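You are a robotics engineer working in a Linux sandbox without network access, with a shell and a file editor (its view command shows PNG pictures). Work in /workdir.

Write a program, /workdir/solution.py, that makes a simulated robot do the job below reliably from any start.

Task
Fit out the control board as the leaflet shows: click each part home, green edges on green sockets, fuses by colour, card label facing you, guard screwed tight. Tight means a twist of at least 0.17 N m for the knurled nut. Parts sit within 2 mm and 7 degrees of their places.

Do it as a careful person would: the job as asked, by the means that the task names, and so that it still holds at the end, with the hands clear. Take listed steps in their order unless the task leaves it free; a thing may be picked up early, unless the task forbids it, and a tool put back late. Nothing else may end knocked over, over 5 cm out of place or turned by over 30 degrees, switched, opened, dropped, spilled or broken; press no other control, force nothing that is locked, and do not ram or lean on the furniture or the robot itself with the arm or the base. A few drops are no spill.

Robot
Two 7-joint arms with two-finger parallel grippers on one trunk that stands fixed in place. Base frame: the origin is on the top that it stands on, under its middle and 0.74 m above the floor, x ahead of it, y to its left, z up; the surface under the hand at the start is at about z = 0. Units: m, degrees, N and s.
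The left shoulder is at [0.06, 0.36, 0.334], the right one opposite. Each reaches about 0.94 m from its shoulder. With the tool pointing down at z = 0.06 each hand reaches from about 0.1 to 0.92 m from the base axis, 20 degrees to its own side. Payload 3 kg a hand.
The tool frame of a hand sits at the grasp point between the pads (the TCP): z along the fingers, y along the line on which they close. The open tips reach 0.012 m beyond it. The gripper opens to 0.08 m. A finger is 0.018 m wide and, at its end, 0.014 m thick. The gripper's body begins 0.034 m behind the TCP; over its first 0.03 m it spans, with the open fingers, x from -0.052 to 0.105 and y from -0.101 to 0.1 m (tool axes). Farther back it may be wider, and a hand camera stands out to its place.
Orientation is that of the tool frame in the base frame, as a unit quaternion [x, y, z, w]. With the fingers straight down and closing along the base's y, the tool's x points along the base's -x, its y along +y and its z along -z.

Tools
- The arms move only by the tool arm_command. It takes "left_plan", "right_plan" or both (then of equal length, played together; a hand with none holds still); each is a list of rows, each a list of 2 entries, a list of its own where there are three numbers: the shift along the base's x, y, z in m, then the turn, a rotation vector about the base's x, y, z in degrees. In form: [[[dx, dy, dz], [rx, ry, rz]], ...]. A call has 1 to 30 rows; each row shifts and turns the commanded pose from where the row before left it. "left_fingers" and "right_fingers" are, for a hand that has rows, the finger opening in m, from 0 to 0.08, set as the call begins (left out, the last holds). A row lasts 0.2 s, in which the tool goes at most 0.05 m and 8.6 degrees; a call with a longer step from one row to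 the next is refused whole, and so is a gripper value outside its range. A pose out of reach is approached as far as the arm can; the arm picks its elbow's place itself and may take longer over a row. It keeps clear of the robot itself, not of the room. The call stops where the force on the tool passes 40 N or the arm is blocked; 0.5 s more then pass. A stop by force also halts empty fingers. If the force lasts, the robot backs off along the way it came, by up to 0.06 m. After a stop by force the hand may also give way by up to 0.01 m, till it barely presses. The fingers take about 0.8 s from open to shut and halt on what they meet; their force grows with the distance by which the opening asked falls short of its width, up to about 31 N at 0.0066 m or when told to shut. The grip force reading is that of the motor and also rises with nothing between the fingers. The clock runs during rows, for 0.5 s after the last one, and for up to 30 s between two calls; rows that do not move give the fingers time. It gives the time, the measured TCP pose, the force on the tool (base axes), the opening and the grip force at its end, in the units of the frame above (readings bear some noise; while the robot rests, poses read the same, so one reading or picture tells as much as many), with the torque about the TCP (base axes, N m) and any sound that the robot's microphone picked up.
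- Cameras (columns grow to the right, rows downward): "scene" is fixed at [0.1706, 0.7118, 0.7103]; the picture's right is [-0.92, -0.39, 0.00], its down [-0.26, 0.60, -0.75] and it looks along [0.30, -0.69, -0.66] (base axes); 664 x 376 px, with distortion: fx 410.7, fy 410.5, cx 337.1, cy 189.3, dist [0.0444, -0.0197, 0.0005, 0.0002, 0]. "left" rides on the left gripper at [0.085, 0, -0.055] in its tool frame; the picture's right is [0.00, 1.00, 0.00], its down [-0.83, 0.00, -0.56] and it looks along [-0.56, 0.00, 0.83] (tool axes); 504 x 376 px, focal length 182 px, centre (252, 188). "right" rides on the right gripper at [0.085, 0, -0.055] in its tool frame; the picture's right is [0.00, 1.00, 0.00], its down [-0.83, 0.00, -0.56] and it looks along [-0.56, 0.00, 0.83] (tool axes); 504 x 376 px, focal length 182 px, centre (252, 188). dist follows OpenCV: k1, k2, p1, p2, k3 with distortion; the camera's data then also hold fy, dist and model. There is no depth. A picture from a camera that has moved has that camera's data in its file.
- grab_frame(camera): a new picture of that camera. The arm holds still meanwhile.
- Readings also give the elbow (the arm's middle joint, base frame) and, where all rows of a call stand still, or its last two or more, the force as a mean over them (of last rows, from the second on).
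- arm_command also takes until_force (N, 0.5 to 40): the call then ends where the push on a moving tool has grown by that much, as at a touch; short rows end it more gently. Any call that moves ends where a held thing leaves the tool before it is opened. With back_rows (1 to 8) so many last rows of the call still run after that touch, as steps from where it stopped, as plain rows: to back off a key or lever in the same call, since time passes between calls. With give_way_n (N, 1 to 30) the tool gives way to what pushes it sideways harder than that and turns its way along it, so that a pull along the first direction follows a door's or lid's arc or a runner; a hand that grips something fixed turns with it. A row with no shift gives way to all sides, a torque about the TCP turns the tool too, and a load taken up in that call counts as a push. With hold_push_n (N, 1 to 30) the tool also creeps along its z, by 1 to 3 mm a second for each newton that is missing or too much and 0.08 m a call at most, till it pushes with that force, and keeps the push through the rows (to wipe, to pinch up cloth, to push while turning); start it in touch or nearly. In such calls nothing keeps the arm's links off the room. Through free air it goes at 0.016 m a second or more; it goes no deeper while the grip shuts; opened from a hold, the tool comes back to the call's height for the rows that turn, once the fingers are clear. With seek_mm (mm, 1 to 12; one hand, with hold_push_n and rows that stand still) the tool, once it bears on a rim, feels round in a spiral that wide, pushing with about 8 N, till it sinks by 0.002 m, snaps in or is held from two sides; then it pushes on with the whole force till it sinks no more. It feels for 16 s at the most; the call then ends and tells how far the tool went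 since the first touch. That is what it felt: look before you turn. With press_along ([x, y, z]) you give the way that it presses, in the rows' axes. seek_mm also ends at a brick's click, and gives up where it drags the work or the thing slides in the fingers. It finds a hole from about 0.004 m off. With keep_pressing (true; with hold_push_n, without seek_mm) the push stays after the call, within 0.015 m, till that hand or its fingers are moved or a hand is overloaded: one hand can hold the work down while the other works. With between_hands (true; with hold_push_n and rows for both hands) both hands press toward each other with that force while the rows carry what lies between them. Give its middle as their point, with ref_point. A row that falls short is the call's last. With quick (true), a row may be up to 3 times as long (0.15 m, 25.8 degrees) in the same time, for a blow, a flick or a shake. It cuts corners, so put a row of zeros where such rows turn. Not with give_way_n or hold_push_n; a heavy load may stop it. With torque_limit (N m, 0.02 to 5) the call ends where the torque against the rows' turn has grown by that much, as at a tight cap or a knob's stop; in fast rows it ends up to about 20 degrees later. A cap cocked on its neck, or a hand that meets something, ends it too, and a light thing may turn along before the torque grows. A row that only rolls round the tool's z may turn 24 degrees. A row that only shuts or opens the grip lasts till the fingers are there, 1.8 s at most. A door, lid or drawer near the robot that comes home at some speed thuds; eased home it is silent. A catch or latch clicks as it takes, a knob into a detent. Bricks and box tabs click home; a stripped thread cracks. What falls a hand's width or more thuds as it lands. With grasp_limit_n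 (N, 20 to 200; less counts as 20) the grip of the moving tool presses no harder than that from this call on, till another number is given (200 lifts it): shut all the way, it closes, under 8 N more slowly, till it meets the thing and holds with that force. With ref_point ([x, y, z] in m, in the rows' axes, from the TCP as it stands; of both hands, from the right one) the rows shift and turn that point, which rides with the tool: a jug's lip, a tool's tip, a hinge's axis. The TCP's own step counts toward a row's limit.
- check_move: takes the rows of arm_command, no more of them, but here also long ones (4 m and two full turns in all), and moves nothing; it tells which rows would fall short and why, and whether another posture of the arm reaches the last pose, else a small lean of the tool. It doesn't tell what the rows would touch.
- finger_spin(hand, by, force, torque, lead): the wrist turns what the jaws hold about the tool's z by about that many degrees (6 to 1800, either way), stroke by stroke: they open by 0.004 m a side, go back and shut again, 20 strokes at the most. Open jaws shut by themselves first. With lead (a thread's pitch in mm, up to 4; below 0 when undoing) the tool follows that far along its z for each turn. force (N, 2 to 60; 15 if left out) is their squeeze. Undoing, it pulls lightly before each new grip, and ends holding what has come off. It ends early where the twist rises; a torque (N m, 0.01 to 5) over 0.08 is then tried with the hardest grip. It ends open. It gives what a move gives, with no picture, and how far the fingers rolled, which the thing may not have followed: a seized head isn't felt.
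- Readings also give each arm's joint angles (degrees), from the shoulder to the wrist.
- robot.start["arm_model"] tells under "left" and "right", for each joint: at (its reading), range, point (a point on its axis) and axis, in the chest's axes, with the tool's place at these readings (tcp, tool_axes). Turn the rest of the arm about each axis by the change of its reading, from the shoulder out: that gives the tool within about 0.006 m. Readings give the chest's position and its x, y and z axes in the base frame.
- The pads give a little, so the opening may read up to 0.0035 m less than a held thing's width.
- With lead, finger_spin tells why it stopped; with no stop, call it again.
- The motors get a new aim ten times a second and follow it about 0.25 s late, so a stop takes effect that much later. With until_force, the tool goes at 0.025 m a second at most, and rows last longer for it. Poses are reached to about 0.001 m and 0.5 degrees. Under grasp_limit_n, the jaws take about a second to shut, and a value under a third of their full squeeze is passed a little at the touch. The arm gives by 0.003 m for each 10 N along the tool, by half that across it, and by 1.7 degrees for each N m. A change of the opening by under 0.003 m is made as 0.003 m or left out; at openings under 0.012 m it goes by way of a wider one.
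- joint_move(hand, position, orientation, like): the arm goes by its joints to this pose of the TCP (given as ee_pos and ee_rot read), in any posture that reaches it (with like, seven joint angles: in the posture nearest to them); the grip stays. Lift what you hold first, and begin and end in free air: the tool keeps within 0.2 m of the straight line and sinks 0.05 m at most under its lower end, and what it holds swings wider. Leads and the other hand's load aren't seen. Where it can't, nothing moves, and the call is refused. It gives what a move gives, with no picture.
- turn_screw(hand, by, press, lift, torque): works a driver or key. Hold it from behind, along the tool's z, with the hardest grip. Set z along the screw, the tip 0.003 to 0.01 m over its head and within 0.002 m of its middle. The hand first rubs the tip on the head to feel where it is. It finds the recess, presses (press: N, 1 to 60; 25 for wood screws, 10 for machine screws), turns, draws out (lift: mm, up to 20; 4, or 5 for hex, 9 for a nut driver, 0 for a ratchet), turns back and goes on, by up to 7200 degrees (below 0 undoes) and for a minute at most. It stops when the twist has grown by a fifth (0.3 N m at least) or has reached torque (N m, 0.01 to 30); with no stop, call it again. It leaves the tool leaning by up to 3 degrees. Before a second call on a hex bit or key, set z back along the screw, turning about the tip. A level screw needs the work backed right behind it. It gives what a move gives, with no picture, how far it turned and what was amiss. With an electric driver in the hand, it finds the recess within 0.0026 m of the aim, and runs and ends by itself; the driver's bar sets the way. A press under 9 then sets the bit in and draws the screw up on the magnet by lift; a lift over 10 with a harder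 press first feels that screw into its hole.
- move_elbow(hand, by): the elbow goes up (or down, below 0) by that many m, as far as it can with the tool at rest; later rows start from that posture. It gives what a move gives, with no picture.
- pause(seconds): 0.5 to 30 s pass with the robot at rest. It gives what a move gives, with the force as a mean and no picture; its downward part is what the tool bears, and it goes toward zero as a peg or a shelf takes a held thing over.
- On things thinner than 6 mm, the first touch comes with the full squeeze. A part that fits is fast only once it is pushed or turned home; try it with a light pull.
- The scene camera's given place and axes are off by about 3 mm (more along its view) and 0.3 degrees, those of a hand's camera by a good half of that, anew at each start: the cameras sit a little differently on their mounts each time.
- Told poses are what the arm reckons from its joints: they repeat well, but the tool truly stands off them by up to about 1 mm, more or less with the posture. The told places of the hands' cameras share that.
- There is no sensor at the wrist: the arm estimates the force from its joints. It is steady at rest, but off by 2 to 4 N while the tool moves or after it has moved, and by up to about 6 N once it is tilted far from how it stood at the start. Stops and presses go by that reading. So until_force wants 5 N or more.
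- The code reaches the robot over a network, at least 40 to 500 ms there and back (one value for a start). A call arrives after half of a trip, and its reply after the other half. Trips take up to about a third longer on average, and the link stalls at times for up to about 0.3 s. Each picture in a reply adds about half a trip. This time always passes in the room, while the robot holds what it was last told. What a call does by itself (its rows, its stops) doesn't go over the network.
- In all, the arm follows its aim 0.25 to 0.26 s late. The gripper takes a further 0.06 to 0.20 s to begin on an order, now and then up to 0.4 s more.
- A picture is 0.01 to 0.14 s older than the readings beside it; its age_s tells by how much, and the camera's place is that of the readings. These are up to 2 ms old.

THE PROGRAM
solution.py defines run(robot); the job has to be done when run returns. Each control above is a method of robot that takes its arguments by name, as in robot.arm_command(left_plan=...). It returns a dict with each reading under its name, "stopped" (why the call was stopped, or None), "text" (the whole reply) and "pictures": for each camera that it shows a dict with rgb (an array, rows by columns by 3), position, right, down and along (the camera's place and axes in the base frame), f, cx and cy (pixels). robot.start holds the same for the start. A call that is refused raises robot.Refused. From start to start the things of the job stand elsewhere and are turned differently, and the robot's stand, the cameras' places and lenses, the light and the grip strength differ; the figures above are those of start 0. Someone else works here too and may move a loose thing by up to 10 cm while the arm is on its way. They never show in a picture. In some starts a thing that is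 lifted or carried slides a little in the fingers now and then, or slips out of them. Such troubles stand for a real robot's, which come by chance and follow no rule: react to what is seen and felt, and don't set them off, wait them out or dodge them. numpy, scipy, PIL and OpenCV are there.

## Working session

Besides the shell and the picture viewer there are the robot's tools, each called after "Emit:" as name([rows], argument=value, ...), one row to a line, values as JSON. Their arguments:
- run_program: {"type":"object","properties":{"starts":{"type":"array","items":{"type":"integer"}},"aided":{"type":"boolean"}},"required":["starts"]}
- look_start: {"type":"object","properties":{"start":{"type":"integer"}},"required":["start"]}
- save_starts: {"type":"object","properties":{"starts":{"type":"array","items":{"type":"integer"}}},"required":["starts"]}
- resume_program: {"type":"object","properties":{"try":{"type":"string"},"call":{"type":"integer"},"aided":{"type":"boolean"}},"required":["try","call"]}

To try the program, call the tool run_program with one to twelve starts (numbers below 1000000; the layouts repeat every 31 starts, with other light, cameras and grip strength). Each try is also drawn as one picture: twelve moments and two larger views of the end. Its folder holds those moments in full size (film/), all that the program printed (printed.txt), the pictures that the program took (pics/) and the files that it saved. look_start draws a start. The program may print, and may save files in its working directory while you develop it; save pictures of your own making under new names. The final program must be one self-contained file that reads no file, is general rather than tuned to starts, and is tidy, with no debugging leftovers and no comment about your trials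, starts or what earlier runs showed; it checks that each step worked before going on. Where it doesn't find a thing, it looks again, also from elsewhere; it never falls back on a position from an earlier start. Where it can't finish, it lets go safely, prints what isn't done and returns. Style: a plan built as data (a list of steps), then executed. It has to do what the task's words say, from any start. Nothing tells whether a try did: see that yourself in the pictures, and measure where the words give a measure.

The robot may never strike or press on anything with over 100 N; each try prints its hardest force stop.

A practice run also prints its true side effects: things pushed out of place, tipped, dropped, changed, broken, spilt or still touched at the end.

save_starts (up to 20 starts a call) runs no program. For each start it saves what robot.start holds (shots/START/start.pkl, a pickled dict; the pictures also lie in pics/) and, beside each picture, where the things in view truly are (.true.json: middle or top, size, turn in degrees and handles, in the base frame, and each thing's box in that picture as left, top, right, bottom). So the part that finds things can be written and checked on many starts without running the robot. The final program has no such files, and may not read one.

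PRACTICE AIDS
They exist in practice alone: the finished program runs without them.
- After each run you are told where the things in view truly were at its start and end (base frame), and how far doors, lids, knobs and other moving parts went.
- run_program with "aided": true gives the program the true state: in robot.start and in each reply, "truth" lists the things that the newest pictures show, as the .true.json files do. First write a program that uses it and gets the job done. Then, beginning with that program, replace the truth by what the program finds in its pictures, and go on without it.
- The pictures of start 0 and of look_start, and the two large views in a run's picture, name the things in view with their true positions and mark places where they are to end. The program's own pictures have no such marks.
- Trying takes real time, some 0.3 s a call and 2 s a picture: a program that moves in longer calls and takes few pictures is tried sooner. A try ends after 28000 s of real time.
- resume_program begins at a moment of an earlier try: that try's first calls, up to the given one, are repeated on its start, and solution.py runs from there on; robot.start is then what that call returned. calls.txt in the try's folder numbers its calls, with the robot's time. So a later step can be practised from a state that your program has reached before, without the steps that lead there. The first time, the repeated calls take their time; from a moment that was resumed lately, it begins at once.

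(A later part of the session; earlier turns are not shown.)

```bash
cd /workdir && cat src/h_planning.py src/f_table.py
```

```text
# ---------------------------------------------------------------- choosing how to handle a part

HOVER = 0.06            # how far the hand stands back from a part to look at it
LIFT = 0.017            # the straight lift that frees a part from its slot
BITE = 1.4 * MM         # how far the pads have to reach over a part's core
AWKWARD = 450           # the effort above which a part had better be moved to another spot first
NEVER = float('inf')


@dataclass(eq=False)
class Way:
    """How a loose part gets into a hand that can put it in its place, or first to a handier spot."""
    cost: float
    thing: Thing
    hand: str
    grasp: Grasp
    meeting: Pose = None        # the part's pose when it is passed on
    second: Grasp = None        # how the other hand then takes it
    aside: Pose = None          # the part's pose when it is put down again
    in_place: bool = False      # a nut that is on its stud already


def cheapest(ways, count):
    return sorted((way for way in ways if way.cost < NEVER), key=lambda way: way.cost)[:count]


def approach(tool):
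    """The poses at which a hand looks at a part, takes it and lifts it free."""
    return [tool.backed(HOVER), tool.backed(HOVER / 2), tool, tool.raised(LIFT), tool.backed(HOVER).raised(LIFT)]


def bite(thing, tool):
    """How far the pads reach over the thing's core."""
    core = tool.inverse() @ thing.pose @ thing.kind.core
    return np.minimum(9 * MM - abs(core[:, 0]), 12 * MM - core[:, 2]).max()


def missed(thing, tool):
    """How much of the thing's width lies beyond the pads, so that it may be squeezed out."""
    x, y, z = (tool.inverse() @ thing.pose @ thing.kind.edges).T
    between = y[(abs(x) < 9 * MM) & (z < 12.5 * MM)]
    return np.ptp(y) - (np.ptp(between) if len(between) else 0)


def astray(tool):
    """Where the tool may truly be when it is aimed at that pose."""
    return [tool.shifted(off * MM * axis) for off in (2, -2) for axis in (X, Y)]


def rough_grasps(thing):
    """Grasps with level jaws, from every side and leaning either way, good enough to move the thing to another spot."""
    corners, R = thing.pose @ thing.kind.corners, thing.pose.R
    level = R[:, np.argmin(abs(R[2]))]
    turns = [Rz(yaw + heading(level[:, None])) for yaw in ROUND]
    widths = np.array([np.ptp(corners @ turn[:, 1]) for turn in turns])
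    for (turn, width), tilt, short in itertools.product(zip(turns, widths), (0, 15, 30, 45, 55, -20), (0, 4, -4, 8, -7)):
        across = corners @ turn[:, 1]
        middle = thing.middle + turn @ (short * MM, across.min() + width / 2 - thing.middle @ turn[:, 1], 0)
        tool = Pose(middle, turn @ Ry(tilt) @ DOWN).backed(7 * MM)
        hand = carried(hand_balls(30), [tool])[0]
        tool = tool.raised(max(0, corners[:, 2].min() - (hand[:, 2] - hand[:, 3]).min()))
        if width < 0.06 and (depth := bite(thing, tool)) > BITE:
            on_pins = 900 * (turn[:, 1] @ R[:, 2]) ** 4 * (thing.kind in (DRIVER, MODULE, BLUE_FUSE, YELLOW_FUSE))
            x, _, z = tool.inverse() @ thing.middle / MM
            askew = (width - widths.min()) / MM * 15 * (1 + max(abs(x) - 5, z - 8, 0))
            cost = 3 * abs(tilt) + 12 * abs(short) + askew + 100 * max(3.5 - depth / MM, 0)
            yield Grasp(thing.pose.inverse() @ tool, width, cost + on_pins, width - 0.6 * widths.min(), 8 * MM)


@functools.lru_cache(maxsize=None)
def can_pass(first, second):
    """Whether one hand can come up and take a part in the second grasp while the other holds it in the first."""
    coming = carried(hand_balls(round((second.width + SPARE) / MM)), [second.pose.backed(d) for d in (0, 0.01, 0.03)])
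    return clearances(coming, placed(hand_blocks(first.width + SPARE / 2), first.pose)).min() > -0.003


@functools.lru_cache(maxsize=None)
def meetings(hand, first, second):
    """The part's poses at which both arms are at ease passing it on, the easiest first."""
    a, b = first.pose.R[:, 2], second.pose.R[:, 2]
    across = unit(b - a) * SIDES[hand]
    ahead = unit(np.cross(across, 0.01 * second.pose.R[:, 0] - a - b))
    between = Pose(second.pose.p, np.array([ahead, across, np.cross(ahead, across)]).T).inverse()
    rolls = (0, -20, -40) if a @ b > -0.7 else (0, -90, 90, 180)
    found = []
    for x, y, z, yaw, roll in itertools.product((0.28, 0.36, 0.44), np.arange(-0.24, 0.25, 0.08), (0.13, 0.2),
                                                (-30, 0, 30), rolls):
        pose = Pose((x, y, z), Rz(yaw) @ Ry(roll)) @ between
        both = [postures(hand, pose @ first.pose), postures(OTHER[hand], pose @ second.pose)]
        if all(map(len, both)):
            found.append((sum(strain(options).min() for options in both) + 500 * (z - 0.13), pose))
    return sorted(found, key=lambda item: item[0])


class Planner:
    """Chooses hands, grasps and meeting places from what is known of the table."""

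    def __init__(self, table):
        self.table = table
        self.barred = []            # (hand, pose) that the arm turned out not to reach
        self.known = {}

    def effort(self, hand, poses, opening, without=None):
        """How awkward it is for the hand to go through the poses; NEVER if it can't."""
        if any(side == hand and norm(bar.p - pose.p) < 0.02 and norm(turn_between(bar.R, pose.R)) < 10
               for side, bar in self.barred for pose in poses):
            return NEVER
        blocks, balls = self.table.blocks(without), carried(hand_balls(round(opening / MM)), poses)
        gap = clearances(balls, blocks).min()
        from_robot = clearances(balls, BASE_BLOCKS).min()
        if gap < 0 or from_robot < 0.01 or clearances(balls, TABLE_TOP).min() < -0.5 * MM:
            return NEVER
        chain = easy_chain(hand, poses)
        arm_gap = -1 if chain is None else arm_gaps(hand, chain, blocks + TABLE_TOP).min()
        if arm_gap < -0.01:
            return NEVER
        behind = max(0.08 - links(hand, chain[0])[1][0], 0)
        tight = max(0.012 - gap, 0) + max(0.015 - arm_gap, 0) + 5 * max(0.026 - from_robot, 0)
        return strain(chain).max() + 1e4 * (tight + behind / 2)

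    def eased(self, thing, grasp):
        """The grasp, raised by a little if the fingertips need it to clear what the thing lies on."""
        tool = thing.pose @ grasp.pose
        if tool.R[2, 2] > -0.55 or abs(tool.R[2, 1]) > 0.45:
            return None
        rises = [tool.raised(rise) for rise in np.arange(0, grasp.leeway + 1e-6, 0.5 * MM)]
        rises = rises[:1] + [raised for raised in rises[1:] if bite(thing, raised) > BITE]
        balls = np.vstack([hand_balls(round(width / MM)) for width in (grasp.width - grasp.slack, grasp.width + SPARE)])
        blocks = self.table.blocks(thing) + TABLE_TOP
        free = np.flatnonzero(clearances(carried(balls, rises), blocks) > 0)
        if not len(free):
            return None
        knocks = (clearances(carried(balls, astray(rises[free[0]])), blocks) <= 0).sum()
        return replace(grasp, pose=thing.pose.inverse() @ rises[free[0]], cost=grasp.cost + 10 * free[0] + 200 * knocks)

    def taking(self, hand, thing, grasp):
        return grasp.cost + self.effort(hand, approach(thing.pose @ grasp.pose), grasp.width + SPARE, thing)

    def seating(self, hand, grip, width, step):
        """(effort, seat): the best turn with which the part fits its place, when it is at grip in the hand."""
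        if step.kind is NUT:
            effort, start, _ = self.stroke(hand, step)
            return effort, step.seat @ Pose(R=Rz(heading(self.table.board.pose.R.T @ start @ grip.R)))
        found = []
        for yaw in step.kind.yaws:
            seat = step.seat @ Pose(R=Rz(yaw))
            home = self.table.board.pose @ seat @ grip.inverse()
            key = (hand, step.name, *np.round(home.R.ravel() * 20))
                self.known[key] = self.effort(hand, [home.raised(step.rim + 0.02), home.raised(0.003)], width + SPARE / 2)
            found.append((self.known[key], seat))
        return min(found, key=lambda item: item[0])

    def fitting(self, hand, grasp, step):
        return self.seating(hand, grasp.pose.inverse(), grasp.width, step)[0]

    def stroke(self, hand, step):
        """(effort, the tool's axes at the start, degrees) of the best clockwise stroke that the hand can make on a nut."""
        if (hand, step.name) not in self.known:
            grasp = NUT.fitting[0]
            tools = [(self.table.board.pose @ step.seat @ grasp.pose).turned(Rz(-yaw)) for yaw in ROUND]
            efforts = [self.effort(hand, [tool.raised(step.rim + 0.02), tool], grasp.width + SPARE) for tool in tools]
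            rolls = [easiest(postures(hand, tool))[6] if effort < NEVER else 0 for tool, effort in zip(tools, efforts)]
            found = []
            for first, count in itertools.product(range(len(ROUND)), (4, 8, 12, 16)):
                passed = np.arange(first, first + count + 1) % len(ROUND)
                wraps = abs(np.diff(np.take(rolls, passed))).max() > 60
                effort = NEVER if wraps else np.take(efforts, passed).max() + 2400 / count - 150
                found.append((effort, tools[first].R, count * ROUND[1]))
            self.known[hand, step.name] = min(found, key=lambda item: item[0])
        return self.known[hand, step.name]

    def meeting(self, hand, first, second):
        """(effort, the part's pose) of the best place to pass it on; over the bare table if that is as easy."""
        key = (hand, first, second)
            best = (NEVER, None)
            for least, pose in meetings(hand, first, second):
                if least > best[0]:
                    break
                over_board = (abs(self.table.board.pose.inverse() @ pose.p - (-0.03, 0, 0))[:2] < (0.11, 0.15)).all()
                effort = 120 * over_board + 500 * (pose.p[2] - 0.13) + sum(
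                    self.effort(side, [(pose @ g.pose).backed(HOVER), pose @ g.pose], g.width + SPARE)
                    for side, g in ((hand, first), (OTHER[hand], second)))
                best = min(best, (effort, pose), key=lambda item: item[0])
            self.known[key] = best

    def direct_ways(self, thing, step):
        """The ways in which one hand takes the thing and seats it, or passes it to the other hand for that."""
        kind = thing.kind
        for grasp in kind.fitting + kind.passing:
            eased = self.eased(thing, grasp)
            for hand in SIDES if eased else ():
                cost = self.taking(hand, thing, eased)
                if cost < NEVER and grasp in kind.fitting:
                    yield Way(cost + self.fitting(hand, grasp, step), thing, hand, eased)
                for second in kind.fitting if cost < NEVER and grasp in kind.passing else ():
                    if can_pass(grasp, second) and (onward := self.fitting(OTHER[hand], second, step)) < NEVER:
                        effort, pose = self.meeting(hand, grasp, second)
                        yield Way(cost + second.cost + 0.5 * effort + onward, thing, hand, eased, pose, second)

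    def way_on_stud(self, nut, step):
        hand, grasp = min(SIDES, key=lambda hand: self.stroke(hand, step)[0]), NUT.fitting[0]
        tool = Pose(nut.pose @ grasp.pose.p, self.stroke(hand, step)[1])
        return Way(0, nut, hand, replace(grasp, pose=nut.pose.inverse() @ tool), in_place=True)

    def free_poses(self, thing, count):
        """Poses on the bare table in which the thing lies the same way up as it does now, with room round it."""
        poses = [thing.kind.lying(Rz(yaw) @ thing.pose.R, spot)
                 for spot in self.table.free_spots(thing.middle, count) for yaw in range(0, 360, 30)]
        gaps = clearances(carried(balls_in(thing.kind.blocks), poses), self.table.blocks(thing))
        return [pose for pose, gap in zip(poses, gaps) if gap >= min(gaps.max(), 0.012)]

    def putting(self, hand, pose, grasp):
        return self.effort(hand, approach((pose @ grasp.pose).raised(0.004)), grasp.width + SPARE)

    def spare_pose(self, arm):
        """Where the arm best puts down a load that it can't seat."""
        grasp = Grasp(arm.load.pose.inverse(), arm.grasp.width)
        poses = self.free_poses(Thing(arm.load.kind, Pose(arm.pose.p, arm.restful)), 8)
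        return min(poses, key=lambda pose: self.putting(arm.hand, pose, grasp) + 300 * norm(pose.p - (0.34, 0, 0)))

    def rough_takes(self, thing, hand, count=4):
        """The easiest ways in which the hand gets hold of the thing at all."""
        found = []
        for grasp in sorted(rough_grasps(thing), key=lambda grasp: grasp.cost):
            if len(found) == count and grasp.cost > found[-1].cost:
                break
            if eased := self.eased(thing, grasp):
                risk = 120 * max(max(missed(thing, tool) for tool in astray(thing.pose @ eased.pose)) / MM - 1.5, 0)
                found = cheapest(found + [Way(self.taking(hand, thing, eased) + risk, thing, hand, eased)], count)
        return found

    def moves(self, thing):
        """The ways in which a hand moves the thing to a free spot."""
        first = [way for hand in SIDES for way in self.rough_takes(thing, hand)]
        return [replace(way, cost=way.cost + self.putting(way.hand, pose, way.grasp), aside=pose)
                for pose in self.free_poses(thing, 8) for way in first]

    def detours(self, thing, step):
        """The ways in which a hand moves the thing to a spot from which there is a direct way."""
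        onward = {}
        for way in cheapest(self.moves(thing), 150):
            key = tuple(way.aside.p) if thing.kind is NUT else way.aside
            if key not in onward:
                moved = Thing(thing.kind, thing.kind.settled(way.aside))
                onward[key] = min((direct.cost for direct in self.direct_ways(moved, step)), default=NEVER)
            yield replace(way, cost=way.cost + onward[key] + 150)

    def ways(self, things, step):
        """The easiest ways to get one of the things to its place, or else to clear its neighbour away."""
        ways = cheapest([way for thing in things for way in self.direct_ways(thing, step)], 1)
        if not ways or (ways[0].cost > AWKWARD and step.kind is not CARD):
            for thing in [way.thing for way in ways] or things:
                ways += cheapest(self.detours(thing, step), 1)
        if not ways:
            neighbours = [other for other in self.table.loose if other.kind is not CARD and other not in things
                          and any(self.table.gap(thing.middle, other) < 0.03 for thing in things)]
            ways = [way for other in neighbours for way in self.moves(other)]
        return cheapest(ways, 1)

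    def best_way(self, step):
        """How to go about the step, with a part that lies on the board before any other; None if there is no way."""
        things = [thing for thing in self.table.loose if thing.kind is step.kind]
        on_board = [thing for thing in things if self.table.gap(thing.middle, self.table.board) == 0]
        for thing in on_board:
            if step.kind is NUT and self.table.is_at_place(thing, step):
                return self.way_on_stud(thing, step)
        return next(iter(self.ways(on_board, step) or self.ways(things, step)), None)

    def bar(self, hand, pose):
        self.barred.append((hand, pose))
        self.known.clear()


# ---------------------------------------------------------------- what is on the table

TABLE_TOP = [block(400, 0, 2000, 4000, -100, 0)]
UNSEEN = [block(400, -1120, 1600, 1000, 0, 280), block(400, 1200, 1600, 1000, 0, 280)]
BEFORE_LOOKING = [block(750, 0, 400, 1400, 0, 265), block(1180, 0, 1000, 4000, 0, 1000), block(400, 0, 2000, 4000, 0, 120)]


def clutter_blocks(views, plan, unexplained, tile=20):
    """Blocks round the other things on the table, as high as the pictures allow them to be."""
    points = plan.point_at(pixel_grid(plan), 0)
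    opinions = [((grown(coloured(view) | (view.seen[..., 0] < -0.55), 1) * 2 - 1) * view.clear).astype(np.float32)
                for view in views]
    heights = np.zeros(unexplained.shape)
    for z in np.arange(0.01, 0.16, 0.015):
        votes = np.array([sampled(opinion, view.project(points + z * Z)) for view, opinion in zip(views, opinions)])
        heights[unexplained & (votes.min(0) > -0.5) & ((votes > 0.5).sum(0) > 1)] = z
    blocks = []
    for row, column in itertools.product(*[range(0, size, tile) for size in heights.shape]):
        part = np.s_[row:row + tile, column:column + tile]
        solid = points[part][heights[part] > 0] / MM
        if len(solid) > 8:
            middle, span = (solid.min(0) + solid.max(0)) / 2, np.ptp(solid, axis=0) + 4
            blocks.append(block(*middle[:2], *span[:2], 0, heights[part].max() / MM + 12))
    return blocks


class Table:
    """What is known of the things on the table."""

    def __init__(self):
        self.leaflet = self.board = self.rack = None
        self.loose, self.seated, self.clutter = [], [], BEFORE_LOOKING
        self.foreign = {}           # for each kind, the clutter that was there while no part of the kind was missing

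    def things(self, without=None):
        known = (self.leaflet, self.board, self.rack, *self.seated, *self.loose)
        return [thing for thing in known if thing and thing is not without]

    def blocks(self, without=None):
        near = [b for thing in self.things(without) for b in thing.blocks]
        return MAST_BLOCKS + BASE_BLOCKS + UNSEEN + self.clutter + near

    def context(self, without=None):
        return joined(*[thing.mesh for thing in self.things(without) if thing.kind is not LEAFLET])

    def prepare(self, view, without=None):
        """Gives the view its contrast against the bare table and against the known things on it."""
        view.seen, view.clear = contrast(view, STAND_MESH + self.leaflet.mesh)
        discount(view, self.context(without))
        return view

    def gap(self, spot, *things):
        """How far the spot is from the things, seen from above."""
        return gap_to([*spot[:2], 1.5 * MM], [b for thing in things if thing for b in thing.blocks])

    def is_at_place(self, thing, step):
        return norm(thing.pose.p - self.board.pose @ step.seat.p) < step.rim + 3 * MM

    def resting(self, thing):
        """The thing, raised if it was fitted so low that it would lie within the table or the rack's floor."""
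        corners, support = thing.pose @ thing.kind.corners, 0
        if self.rack:
            support = RACK_FLOOR * MM * (abs(self.rack.pose.inverse() @ corners)[:, :2] < (0.073, 0.014)).all(1)
        return replace(thing, pose=thing.pose.raised(max((support - corners[:, 2]).max(), 0)))

    def steadied(self, views, thing, without=None):
        """The thing; or if it is close enough to the board or the rack for that, the thing as it may lean there."""
        if thing and self.gap(thing.middle, self.board, self.rack) < 0.014:
            return lying_or_leaning(views, thing, self.context(without))
        return thing

    def survey(self, views, wanted):
        """Finds the board, the leaflet, the rack and the wanted parts, and takes all else for clutter."""
        self.rack, self.loose = None, []
        self.leaflet = Thing(LEAFLET, find_leaflet(views, self.context()))
        plan = plan_view([self.prepare(view) for view in views])
        odd = coloured(plan) & plan.clear
        self.board = self.board or believed(find_large(views, plan, BOARD, 8))
        if not self.board:
            return
        aside = covered(plan, self.board.mesh, 2)
        plan.clear &= ~aside
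        if GUARD in wanted and (guard := believed(find_large(views, plan, GUARD, 6))):
            self.loose.append(self.steadied(best_views(views, guard.middle, 3), guard))
            aside |= covered(plan, guard.mesh, 2)
        aside |= grown(cv2.morphologyEx((odd & ~aside).astype(np.uint8), cv2.MORPH_OPEN, np.ones((26, 3), np.uint8)), 10)
        plan.clear &= ~aside
        self.rack = believed(find_large(views, plan, RACK, 6))
        plan = plan_view([self.prepare(view) for view in views])
        plan.clear &= ~aside
        self.find_small(views, plan, wanted)
        known = covered(plan, self.context(), 8)
        wall = placed([block(640, 0, 1000, 4000, 0, 1000)], Pose(self.leaflet.pose.p))
        clutter = clutter_blocks(views, plan, grown(odd & ~known, 4) & ~known)
        self.foreign.update({kind: clutter for kind in wanted if not self.missing(kind, wanted)})
        self.clutter = clutter + wall

    def find_small(self, views, plan, wanted):
        """Finds the wanted parts on the table and in the rack, and the next one also where it may have fallen."""
        found = list(self.find_card(views, plan)) if CARD in wanted else []
        if wanted[0] is NUT:
            found += self.search_studs(views)
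        if kinds := [kind for kind in SMALL_KINDS if kind in wanted]:
            found += self.recognise(views, kinds, small_spots(plan, coloured(plan) & plan.clear))
        self.keep([thing for thing in found if thing and thing.share > 0.5], wanted)
        if self.missing(wanted[0], wanted):
            found += self.search_strays(views, wanted[0])
        self.keep(found, wanted)

    def missing(self, kind, wanted):
        return wanted.count(kind) - sum(thing.kind is kind for thing in self.loose)

    def keep(self, things, wanted):
        """Takes the surest of the things for the wanted parts."""
        for thing in sorted(filter(believed, things), key=lambda thing: -thing.share):
            foreign = thing.share < 0.6 and gap_to(thing.middle, self.foreign.get(thing.kind, [])) <= 0
            known = any(norm(thing.middle - other.middle) < 0.01 for other in self.loose + self.seated)
            if self.missing(thing.kind, wanted) and not (foreign or known):
                self.loose.append(self.resting(thing))

    def recognise(self, views, kinds, spots):
        for spot in spots:
            near, level = best_views(views, spot, 4), RACK_FLOOR * MM * (self.gap(spot, self.rack) == 0)
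            yield self.steadied(near, recognised(near, kinds, spot, level, self.context()))

    def find_card(self, views, plan):
        """The card, standing in the rack, or else whatever on the table might be it."""
        if self.rack:
            self.rack, card = card_in_rack(views, self.rack)
            if believed(card):
                return [card]
        striking = (abs(plan.seen[..., 0]) > 0.35) & plan.clear & ~grown(coloured(plan), 4)
        return self.recognise(views, [CARD], small_spots(plan, striking))

    def search_studs(self, views):
        """What might be a nut that has been left on a stud."""
        for y in (-POST_Y, POST_Y):
            guess = Thing(NUT, self.board.pose @ at(0, y, STUD_TOP - 2))
            near = best_views(views, guess.middle, 4)
            found = refined(near, guess, (1, 1, 3, 1), context=self.context())
            if colours_agree(near, found):
                yield found

    def search_strays(self, views, kind):
        """What might be a part of the kind that has fallen onto or against other things."""
        places = np.array(list(itertools.product(np.arange(0.04, 0.6, 0.004), np.arange(-0.5, 0.5, 0.004), [0.0])))
        supports = [b for thing in self.things(self.leaflet) for b in thing.blocks]
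        places = places[clearances(np.c_[places, 0 * places[:, 0]][:, None], supports, 0.05) < 0.04]
        for spot in stray_spots([self.prepare(view) for view in views], kind, places, 3):
            near = best_views(views, spot, 5)
            found = found_tumbled(near, kind, spot, self.context())
            if found and colours_agree(near, found):
                yield found

    def seen_again(self, view, thing):
        """The loose thing as a closer picture shows it, at or near the place where it was; None if it is gone."""
        views, context = [self.prepare(view, thing)], self.context(thing)
        if thing.kind is CARD and self.rack and norm(self.rack.pose @ CARD_IN_RACK.p - thing.pose.p) < 0.003:
            return self.seen_by_rack(views, thing)
        fits = [right_way_round(views, refined(views, thing, context=context), 8)]
        if fits[0].share < 0.55 or thing.kind is NUT:
            fits.append(recognised(views, [thing.kind], thing.middle, thing.level, context, 0.025))
        seen = max(filter(None, fits), key=lambda fit: fit.merit * (1.05 if fit is fits[0] else 1))
        return self.resting(seen) if believed(seen) or (seen.share > 0.12 and colours_agree(views, seen)) else None

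    def seen_by_rack(self, views, card):
        """The card in its slot. Edge on it looks much like an empty slot, so the rack round it tells where it is."""
        in_slot = self.rack.pose.inverse() @ card.pose
        rack = believed(refined(views, self.rack, scales=(2.5, 1.6, 1.0, 0.6, 0.6), fine=2, context=card.mesh))
        self.rack = rack or self.rack
        return rack and replace(card, pose=rack.pose @ in_slot)

    def free_spots(self, origin, count):
        """Places on the bare table with room for a part and the fingers round it, the handiest first."""
        spots = np.array(list(itertools.product(np.arange(0.16, 0.50, 0.02), np.arange(-0.42, 0.43, 0.02), [0.0])))
        spots = spots[clearances(np.c_[spots, np.full(len(spots), 0.042)][:, None], self.blocks()) > 0]
        kept = []
        for spot in sorted(spots, key=lambda spot: norm(spot - (0.34, 0, 0)) + 0.3 * norm(spot - origin)):
            if len(kept) < count and all(norm(spot - other) > 0.07 for other in kept):
                kept.append(spot)
        return kept


def believed(thing):
    """The thing, if its model explains enough of the edges round it. The board and the rack bear much else."""
    return thing if thing and thing.share > (0.15 if thing.kind in (BOARD, RACK) else 0.35) else None
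```

```bash
cd /workdir && cat src/g_arms.py src/c_space.py src/a_math.py
```

```text
# ---------------------------------------------------------------- the arms' reach

SIDES = {'left': 1, 'right': -1}
OTHER = {'left': 'right', 'right': 'left'}
SENSES = {'left': np.array([-1, 1, -1, 1, -1, 1, -1.0]), 'right': np.ones(7)}
LIMITS = np.array([[-164, 164], [-99, 99], [-164, 164], [6, 171], [-164, 164], [-33, 179], [-209, 119.0]])
UPPER_ARM, FOREARM, WRIST = np.array([[0.0825, 0, 0.316], [-0.0825, 0, 0.384], [-0.088, 0, 0.207]])


def shoulder(hand):
    return np.array([0.06, 0.36 * SIDES[hand], 0.334])


def rest_pose(hand):
    return Pose((0.24, 0.71 * SIDES[hand], 0.33), Rz(60 * SIDES[hand]) @ DOWN)


def postures(hand, pose):
    """The joint angles with which the arm reaches the pose, for every degree of the last joint."""
    q7 = np.arange(*LIMITS[6]) * SENSES[hand][6]
    R6 = pose.R @ Rz(-q7)
    reach = pose.p - R6 @ WRIST - shoulder(hand)
    a, b = norm(UPPER_ARM), norm(FOREARM)
    bend = ((reach ** 2).sum(1) - a * a - b * b) / (2 * a * b)
    q4 = np.degrees(np.arccos(bend.clip(-1, 1)) + np.arcsin(UPPER_ARM[0] / a) - np.arcsin(FOREARM[0] / b))
    in4, in6 = FOREARM + Ry(-q4) @ UPPER_ARM, np.einsum('nji,nj->ni', R6, reach)
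    sine = -in6[:, 1] / in4[:, 0]
    real = (abs(bend) < 1) & (abs(sine) < 1)
    q4, q7, R6, in4, in6, roll = q4[real], q7[real], R6[real], in4[real], in6[real], np.degrees(np.arcsin(sine[real]))
    found = []
    for q5 in (roll, np.copysign(180, roll) - roll):
        q6 = np.degrees(np.arctan2(in4[:, 0] * np.cos(np.radians(q5)), in4[:, 2]) - np.arctan2(in6[:, 0], in6[:, 2]))
        q6 = (q6 + 107) % 360 - 107
        R3 = R6 @ Ry(-q6) @ Rz(-q5) @ Ry(-q4)
        for s in (1, -1):
            q1, q3 = np.degrees(np.arctan2(s * R3[:, [1, 2], [2, 1]], s * R3[:, [0, 2], [2, 0]] * [1, -1])).T
            found.append(np.stack([q1, s * np.degrees(np.arccos(R3[:, 2, 2].clip(-1, 1))), q3, q4, q5, q6, q7], 1))
    found = np.vstack(found) * SENSES[hand]
    return found[((found > LIMITS[:, 0]) & (found < LIMITS[:, 1])).all(1)]


def strain(q):
    """How far postures are from an easy one, with the elbow up and every joint well inside its range."""
    spare = np.minimum(q - LIMITS[:, 0], LIMITS[:, 1] - q)
    cramped = np.maximum([15, 15, 15, 9, 30, 55, 25] - spare, 0) ** 2 @ [1, 1, 1, 5, 0.3, 0.15, 0.6]
    return cramped + q ** 2 @ [0.002, 0.002, 0.01, 0, 0.006, 0, 0]


def easiest(found, near=None):
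    """The easiest of the postures, or the one that the arm slips into from near."""
    return found[np.argmin(strain(found) + (0 if near is None else 0.3 * ((found - near) ** 2).sum(1)))]


def easy_chain(hand, poses):
    """The postures in which the arm goes through a few poses that lie close together; None if it can't."""
    options = []
    for pose in poses:
        options.append(postures(hand, pose))
        if not len(options[-1]):
            return None
    hardest = max(map(easiest, options), key=strain)
    chain = np.array([easiest(found, hardest) for found in options])
    return chain if np.ptp(chain[:, 3:], axis=0).max() < 45 else None


def links(hand, q):
    """The elbow, the wrist, the flange and the tool's pose in a posture."""
    q = q * SENSES[hand]
    R3 = Rz(q[0]) @ Ry(q[1]) @ Rz(q[2])
    R6 = R3 @ Ry(q[3]) @ Rz(q[4]) @ Ry(q[5])
    elbow = shoulder(hand) + R3 @ UPPER_ARM
    wrist = elbow + R3 @ Ry(q[3]) @ FOREARM
    return elbow, wrist, wrist + R6[:, 0] * WRIST[0], Pose(wrist + R6 @ WRIST, R6 @ Rz(q[6]))


def tool_at(hand, q):
    return links(hand, q)[3]


def arm_balls(hand, q):
    """Balls round the wrist and the forearm."""
    elbow, wrist, flange, _ = links(hand, q)
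    return np.c_[np.vstack([flange, np.linspace(wrist, elbow, 6)]), np.full(7, 0.068)]


def arm_gaps(hand, chain, blocks):
    """How far the wrist and the forearm stay from the blocks, and from the other arm's shoulder, in each posture."""
    other = block(*shoulder(OTHER[hand])[:2] / MM, 0, 0, 290, 660, 168)
    return clearances(np.array([arm_balls(hand, q) for q in chain]), blocks + [other])


@functools.lru_cache(maxsize=None)
def hand_balls(millimetres):
    """The hand at that opening, with a margin that is slight round the fingers."""
    return balls_in(hand_blocks(millimetres * MM)) * [1, 1, 1, 1.2]


def line(start, goal, step=0.04, turn_step=8.0):
    """The poses after start on the straight way to goal, no more than a row apart."""
    shift, turn = goal.p - start.p, turn_between(start.R, goal.R)
    count = int(np.ceil(max(norm(shift) / step, norm(turn) / turn_step, 1e-6)))
    return [Pose(start.p + s * shift, turn_by(s * turn) @ start.R) for s in np.arange(1, count + 1) / count]


def joint_line(first, last, step):
    """The postures after first on the joints' straight way to last, no more than a step apart."""
    count = int(abs(last - first).max() // step) + 1
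    return first + np.arange(1, count + 1)[:, None] / count * (last - first)


def stations(hand, first, last, count=80):
    """Postures to go by: both ends lifted and drawn clear in several ways, and others scattered between those."""
    lifted = []
    for q in (first, last):
        tool = tool_at(hand, q)
        x, y, _ = tool.p - shoulder(hand)
        lifted.append([np.degrees(np.arctan2(y, x)) * SENSES[hand][0], -20, 0, 140, 0, 60, q[6]])
        shifts = [Z * rise for rise in (0.04, 0.09, 0.16, 0.26)] + [(X + Z / 2) * ahead for ahead in (0.05, 0.12, 0.2)]
        for pose in [tool.backed(0.07), *map(tool.shifted, shifts)]:
            if len(found := postures(hand, pose)):
                lifted.append(easiest(found, q))
    chance = np.random.default_rng(0)
    a, b = chance.choice(lifted, (2, count))
    scattered = a + chance.random(a.shape) * (b - a) + chance.normal(0, 10, a.shape)
    return np.vstack([lifted, scattered.clip(LIMITS[:, 0] + 8, LIMITS[:, 1] - 8)])


def shortest(hand, nodes, clear):
    """The postures on the shortest clear way from the first node to the second; none if there is no way."""
    points = np.array([tool_at(hand, q).p for q in nodes])
    lengths = abs(nodes[:, None] - nodes).max(2) + 300 * np.linalg.norm(points[:, None] - points, axis=2) + 30
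    lengths[:, 2:] += 0.1 * strain(nodes[2:])
    queue, reached = [(0, 0, [0])], set()
    while queue:
        _, cost, way = heapq.heappop(queue)
        here = way[-1]
        if here in reached or (here and not all(clear(joint_line(*nodes[way[-2:]], step)).all() for step in (15, 2.5))):
            continue
        if here == 1:
            return list(nodes[way[1:]])
        reached.add(here)
        for node, length in enumerate(lengths[here]):
            heapq.heappush(queue, (cost + length + lengths[node, 1] * (node != 1), cost + length, way + [node]))
    return []


def route(hand, first, last, balls, blocks):
    """The postures by which the hand, its load and the forearm get clear from first to last."""
    ends = [tool_at(hand, q) for q in (first, last)]
    room, arm_room = clearances(carried(balls, ends), blocks), arm_gaps(hand, [first, last], blocks).min()

    def clear(chain):
        poses = [tool_at(hand, q) for q in chain]
        off = np.array([[norm(pose.p - end.p) + 0.04 * norm(pose.R - end.R) for end in ends] for pose in poses])
        needed = np.minimum((room + 0.15 * off).min(1) - 0.003, margin)
        return (clearances(carried(balls, poses), blocks) > needed) & (
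            arm_gaps(hand, chain, blocks) > min(arm_room, margin / 2) - 0.005)

    between = stations(hand, first, last)
    for margin in (0.022, 0.011, 0.006):
        if way := shortest(hand, np.vstack([first, last, between[clear(between)]]), clear):
            return way
    return []


# ---------------------------------------------------------------- driving the arms

class Setback(Exception):
    """A step did not go as planned."""


class Lost(Setback):
    """A part is not where it was taken to be."""


class Unreachable(Setback):
    """An arm finds no way to a pose."""


def rows_through(start, poses):
    return [[(b.p - a.p).tolist(), turn_between(a.R, b.R).tolist()] for a, b in zip([start] + poses, poses)]


STILL = [[0.0, 0.0, 0.0], [0.0, 0.0, 0.0]]
SPARE = 0.012           # how much wider than a part the jaws open


class Arm:
    """One arm with its hand camera. load is what it holds, with its pose in the tool frame."""

    def __init__(self, robot, readings, hand):
        self.robot, self.readings, self.hand = robot, readings, hand
        self.load = self.grasp = self.restful = None
        self.clicked = False
        self.mount, self.white = np.zeros(3), np.full(3, 128.0)

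    def read(self, name):
        return np.array(self.readings[f'{self.hand}_{name}'], float)

    @property
    def pose(self):
        return Pose(self.read('ee_pos'), Rotation.from_quat(self.read('ee_rot')).as_matrix())

    @property
    def opening(self):
        return float(self.read('opening'))

    @property
    def joints(self):
        return self.read('joint angles')

    @property
    def held(self):
        """The load as it now stands in the base frame."""
        return Thing(self.load.kind, self.pose @ self.load.pose)

    @property
    def force(self):
        return self.read('contact_force')

    def is_at(self, pose, within=0.004):
        return norm(self.pose.p - pose.p) < within and norm(turn_between(self.pose.R, pose.R)) < 2.5

    def balls(self):
        balls = hand_balls(round(self.opening / MM))
        return np.vstack([balls, balls_in(self.load.blocks)]) if self.load else balls

    def blocks(self):
        """The hand, its load and the forearm as an obstacle."""
        hand = hand_blocks(self.opening) + (self.load.blocks if self.load else [])
        return placed(hand, self.pose) + [Block(Pose(ball[:3]), np.array([0, 0, 0.05]), 0.055)
                                          for ball in arm_balls(self.hand, self.joints)]

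    def note(self, reply):
        """Takes in a move's reply and tells why it was stopped, if it was. Raises Lost if the load is gone."""
        self.readings.update(reply)
        self.clicked |= bool(re.search(r'^heard.*(snap|click)', reply['text'], re.MULTILINE))
        if self.load and ('left the tool' in (reply['stopped'] or '') or self.opening < 0.5 * MM):
            name, self.load = self.load.kind.name, None
            raise Lost(f'the {name} slipped out of the {self.hand} hand')
        return reply['stopped']

    def play(self, rows, fingers=None, **options):
        if fingers is not None:
            options[self.hand + '_fingers'] = float(np.clip(fingers, 0, 0.08))
        for first in range(0, len(rows), 30):
            if stopped := self.note(self.robot.arm_command(**{self.hand + '_plan': rows[first:first + 30]}, **options)):
                return stopped
        return None

    def swing(self, posture):
        """Goes to the posture in stretches short enough to keep to the joints' straight way. Tells if it got there."""
        for q in joint_line(self.joints, posture, 75):
            tool = tool_at(self.hand, q)
            try:
                stopped = self.note(self.robot.joint_move(
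                    hand=self.hand, position=tool.p.tolist(), like=q.tolist(),
                    orientation=Rotation.from_matrix(tool.R).as_quat().tolist()))
            except self.robot.Refused:
                poses = [tool_at(self.hand, step) for step in joint_line(self.joints, q, 10)]
                path = [pose for a, b in zip([self.pose] + poses, poses) for pose in line(a, b)]
                stopped = not self.can_follow(poses) or self.follow(path)
            if stopped or not self.is_at(tool, 0.01):
                return False
        return True

    def can_follow(self, poses):
        try:
            reply = self.robot.check_move(**{self.hand + '_plan': rows_through(self.pose, list(poses))})
        except self.robot.Refused:
            return False
        return not reply.get(f'{self.hand} hand would fall short')

    def follow(self, path, fingers=None, **options):
        return self.play(rows_through(self.pose, path), fingers, **options)

    def move_to(self, goal, step=0.02, **options):
        return self.follow(line(self.pose, goal, step), **options)

    def shift(self, vector, step=0.01, **options):
        """Shifts the commanded pose, which under load lies beyond the measured one."""
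        return self.move_to(self.pose.shifted(vector), step, **options)

    def feel_to(self, goal):
        """Moves slowly toward the goal and tells whether it met something."""
        return bool(self.move_to(goal, 0.002, until_force=6))

    def bear_down(self, force, **options):
        self.play([STILL] * 3, hold_push_n=force, press_along=[0, 0, -1], **options)

    def roll(self, degrees, sink=0.0, **options):
        """Turns the hand counterclockwise about the vertical through its TCP."""
        count = int(abs(degrees) // 23) + 1
        return self.play([[[0, 0, -sink / count], [0, 0, degrees / count]]] * count, **options)

    def rolled_from(self, tool):
        """How far the hand has turned clockwise from that pose."""
        return (heading(tool.R) - heading(self.pose.R) + 30) % 360 - 30

    def set_fingers(self, opening):
        self.play([STILL], opening)

    def pinch(self, grasp):
        """Shuts the jaws and tells whether they hold something as wide as the grasp has it; if not, they open again."""
        self.set_fingers(0)
        if max(grasp.width - grasp.slack - 3.5 * MM, 0.5 * MM) < self.opening < grasp.width + 3 * MM:
            return True
        self.set_fingers(grasp.width + SPARE)
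        return False

    def hold(self, kind, grasp, restful):
        """Notes what the hand now holds and how, and an attitude in which that can be put down."""
        self.load, self.grasp, self.restful = Thing(kind, grasp.pose.inverse()), grasp, restful

    def inspect_load(self, view, context=NOTHING):
        """Finds out from the hand's own picture how the load now sits between the pads."""
        seen = refined_in_hand(view, Thing(self.load.kind, self.grasp.pose.inverse()), context)
        if seen.share > 0.1:
            self.load = seen

    def release(self, by):
        self.load = None
        self.set_fingers(max(self.grasp.width + by, 0.014))

    def picture(self):
        return self.robot.grab_frame(camera=self.hand)['pictures'][self.hand]

    def look(self):
        return hand_view(self.picture(), self.opening, self.mount, self.white)


# ---------------------------------------------------------------- clearances

@dataclass
class Block:
    """A box, swollen round its z by radius: one without length and breadth is a cylinder."""
    pose: Pose
    half: np.ndarray
    radius: float = 0.0


def block(x, y, long_x, long_y, z0, z1, radius=0):
    return Block(at(x, y, (z0 + z1) / 2), np.array([long_x, long_y, z1 - z0]) * MM / 2, radius * MM)


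def placed(blocks, pose):
    return [Block(pose @ b.pose, b.half, b.radius) for b in blocks]


def balls_in(blocks):
    """Balls (x, y, z, radius) that fill the blocks."""
    balls = []
    for b in blocks:
        radius = np.clip(b.half.min() / 2, min(b.half.min(), 2.5 * MM), 16 * MM)
        lines = [np.linspace(-h, h, 1 + int(np.ceil(2 * h / max(1.5 * radius, 5 * MM)))) for h in b.half - radius]
        balls += [[*(b.pose @ np.array(point)), radius] for point in itertools.product(*lines)]
    return np.array(balls)


def carried(balls, poses):
    """The balls as they stand at each of the poses."""
    return np.array([np.c_[pose @ balls[:, :3], balls[:, 3]] for pose in poses])


def clearances(sets, blocks, far=0.03):
    """For each set of balls, its least distance from the blocks, up to far."""
    gaps = np.full(len(sets), far)
    low, high = (sets[..., :3] - sets[..., 3:]).min(1) - far, (sets[..., :3] + sets[..., 3:]).max(1) + far
    for b in blocks:
        reach = abs(b.pose.R) @ b.half + b.radius
        near = ((b.pose.p + reach > low) & (b.pose.p - reach < high)).all(1)
        if near.any():
            beyond = np.maximum(abs((sets[near, :, :3] - b.pose.p) @ b.pose.R) - b.half, 0)
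            aside = np.maximum(np.hypot(beyond[..., 0], beyond[..., 1]) - b.radius, 0)
            gaps[near] = np.minimum(gaps[near], (np.hypot(aside, beyond[..., 2]) - sets[near, :, 3]).min(1))
    return gaps


def gap_to(point, blocks):
    return clearances(np.array([[[*point, 0]]]), blocks)[0]
"""Fits out the control board: drivers, fuses, wireless module, memory card, guard and nuts."""
import contextlib
import functools
import heapq
import itertools
import re
from dataclasses import dataclass, field, replace

import cv2
import numpy as np
from scipy.spatial.transform import Rotation

MM = 0.001


# ---------------------------------------------------------------- frames

def _rotation(i, j, degrees):
    a = np.radians(np.asarray(degrees, float))
    R = np.zeros(a.shape + (3, 3))
    R[..., 3 - i - j, 3 - i - j] = 1
    R[..., i, i] = R[..., j, j] = np.cos(a)
    R[..., j, i] = np.sin(a)
    R[..., i, j] = -np.sin(a)
    return R


def Rx(degrees):
    return _rotation(1, 2, degrees)


def Ry(degrees):
    return _rotation(2, 0, degrees)


def Rz(degrees):
    return _rotation(0, 1, degrees)


def turn_between(R0, R1):
    """The rotation vector, in degrees and base axes, that takes R0 to R1."""
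    return Rotation.from_matrix(R1 @ R0.T).as_rotvec(degrees=True)


def turn_by(vector):
    return Rotation.from_rotvec(vector, degrees=True).as_matrix()


def heading(R):
    """The direction of the first axis, seen from above."""
    return np.degrees(np.arctan2(R[1, 0], R[0, 0]))


def norm(vector):
    return float(np.linalg.norm(vector))


def unit(vector):
    return vector / (norm(vector) + 1e-12)


class Pose:
    """A rigid frame: position p in metres and axes R."""

    def __init__(self, p=(0, 0, 0), R=np.eye(3)):
        self.p = np.array(p, float)
        self.R = np.array(R, float)

    def __matmul__(self, other):
        if isinstance(other, Pose):
            return Pose(self.p + self.R @ other.p, self.R @ other.R)
        return np.asarray(other) @ self.R.T + self.p

    def inverse(self):
        return Pose(-self.R.T @ self.p, self.R.T)

    def shifted(self, shift):
        return Pose(self.p + shift, self.R)

    def raised(self, by):
        return self.shifted((0, 0, by))

    def backed(self, by):
        return self.shifted(-by * self.R[:, 2])

    def turned(self, R):
        return Pose(self.p, R @ self.R)


def at(x, y, z, R=np.eye(3)):
    """A pose whose position is given in millimetres."""
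    return Pose(np.array([x, y, z]) * MM, R)


X, Y, Z = UPRIGHT = np.eye(3)
DOWN = np.diag([-1.0, 1.0, -1.0])       # the tool pointing down, its camera toward the robot
```

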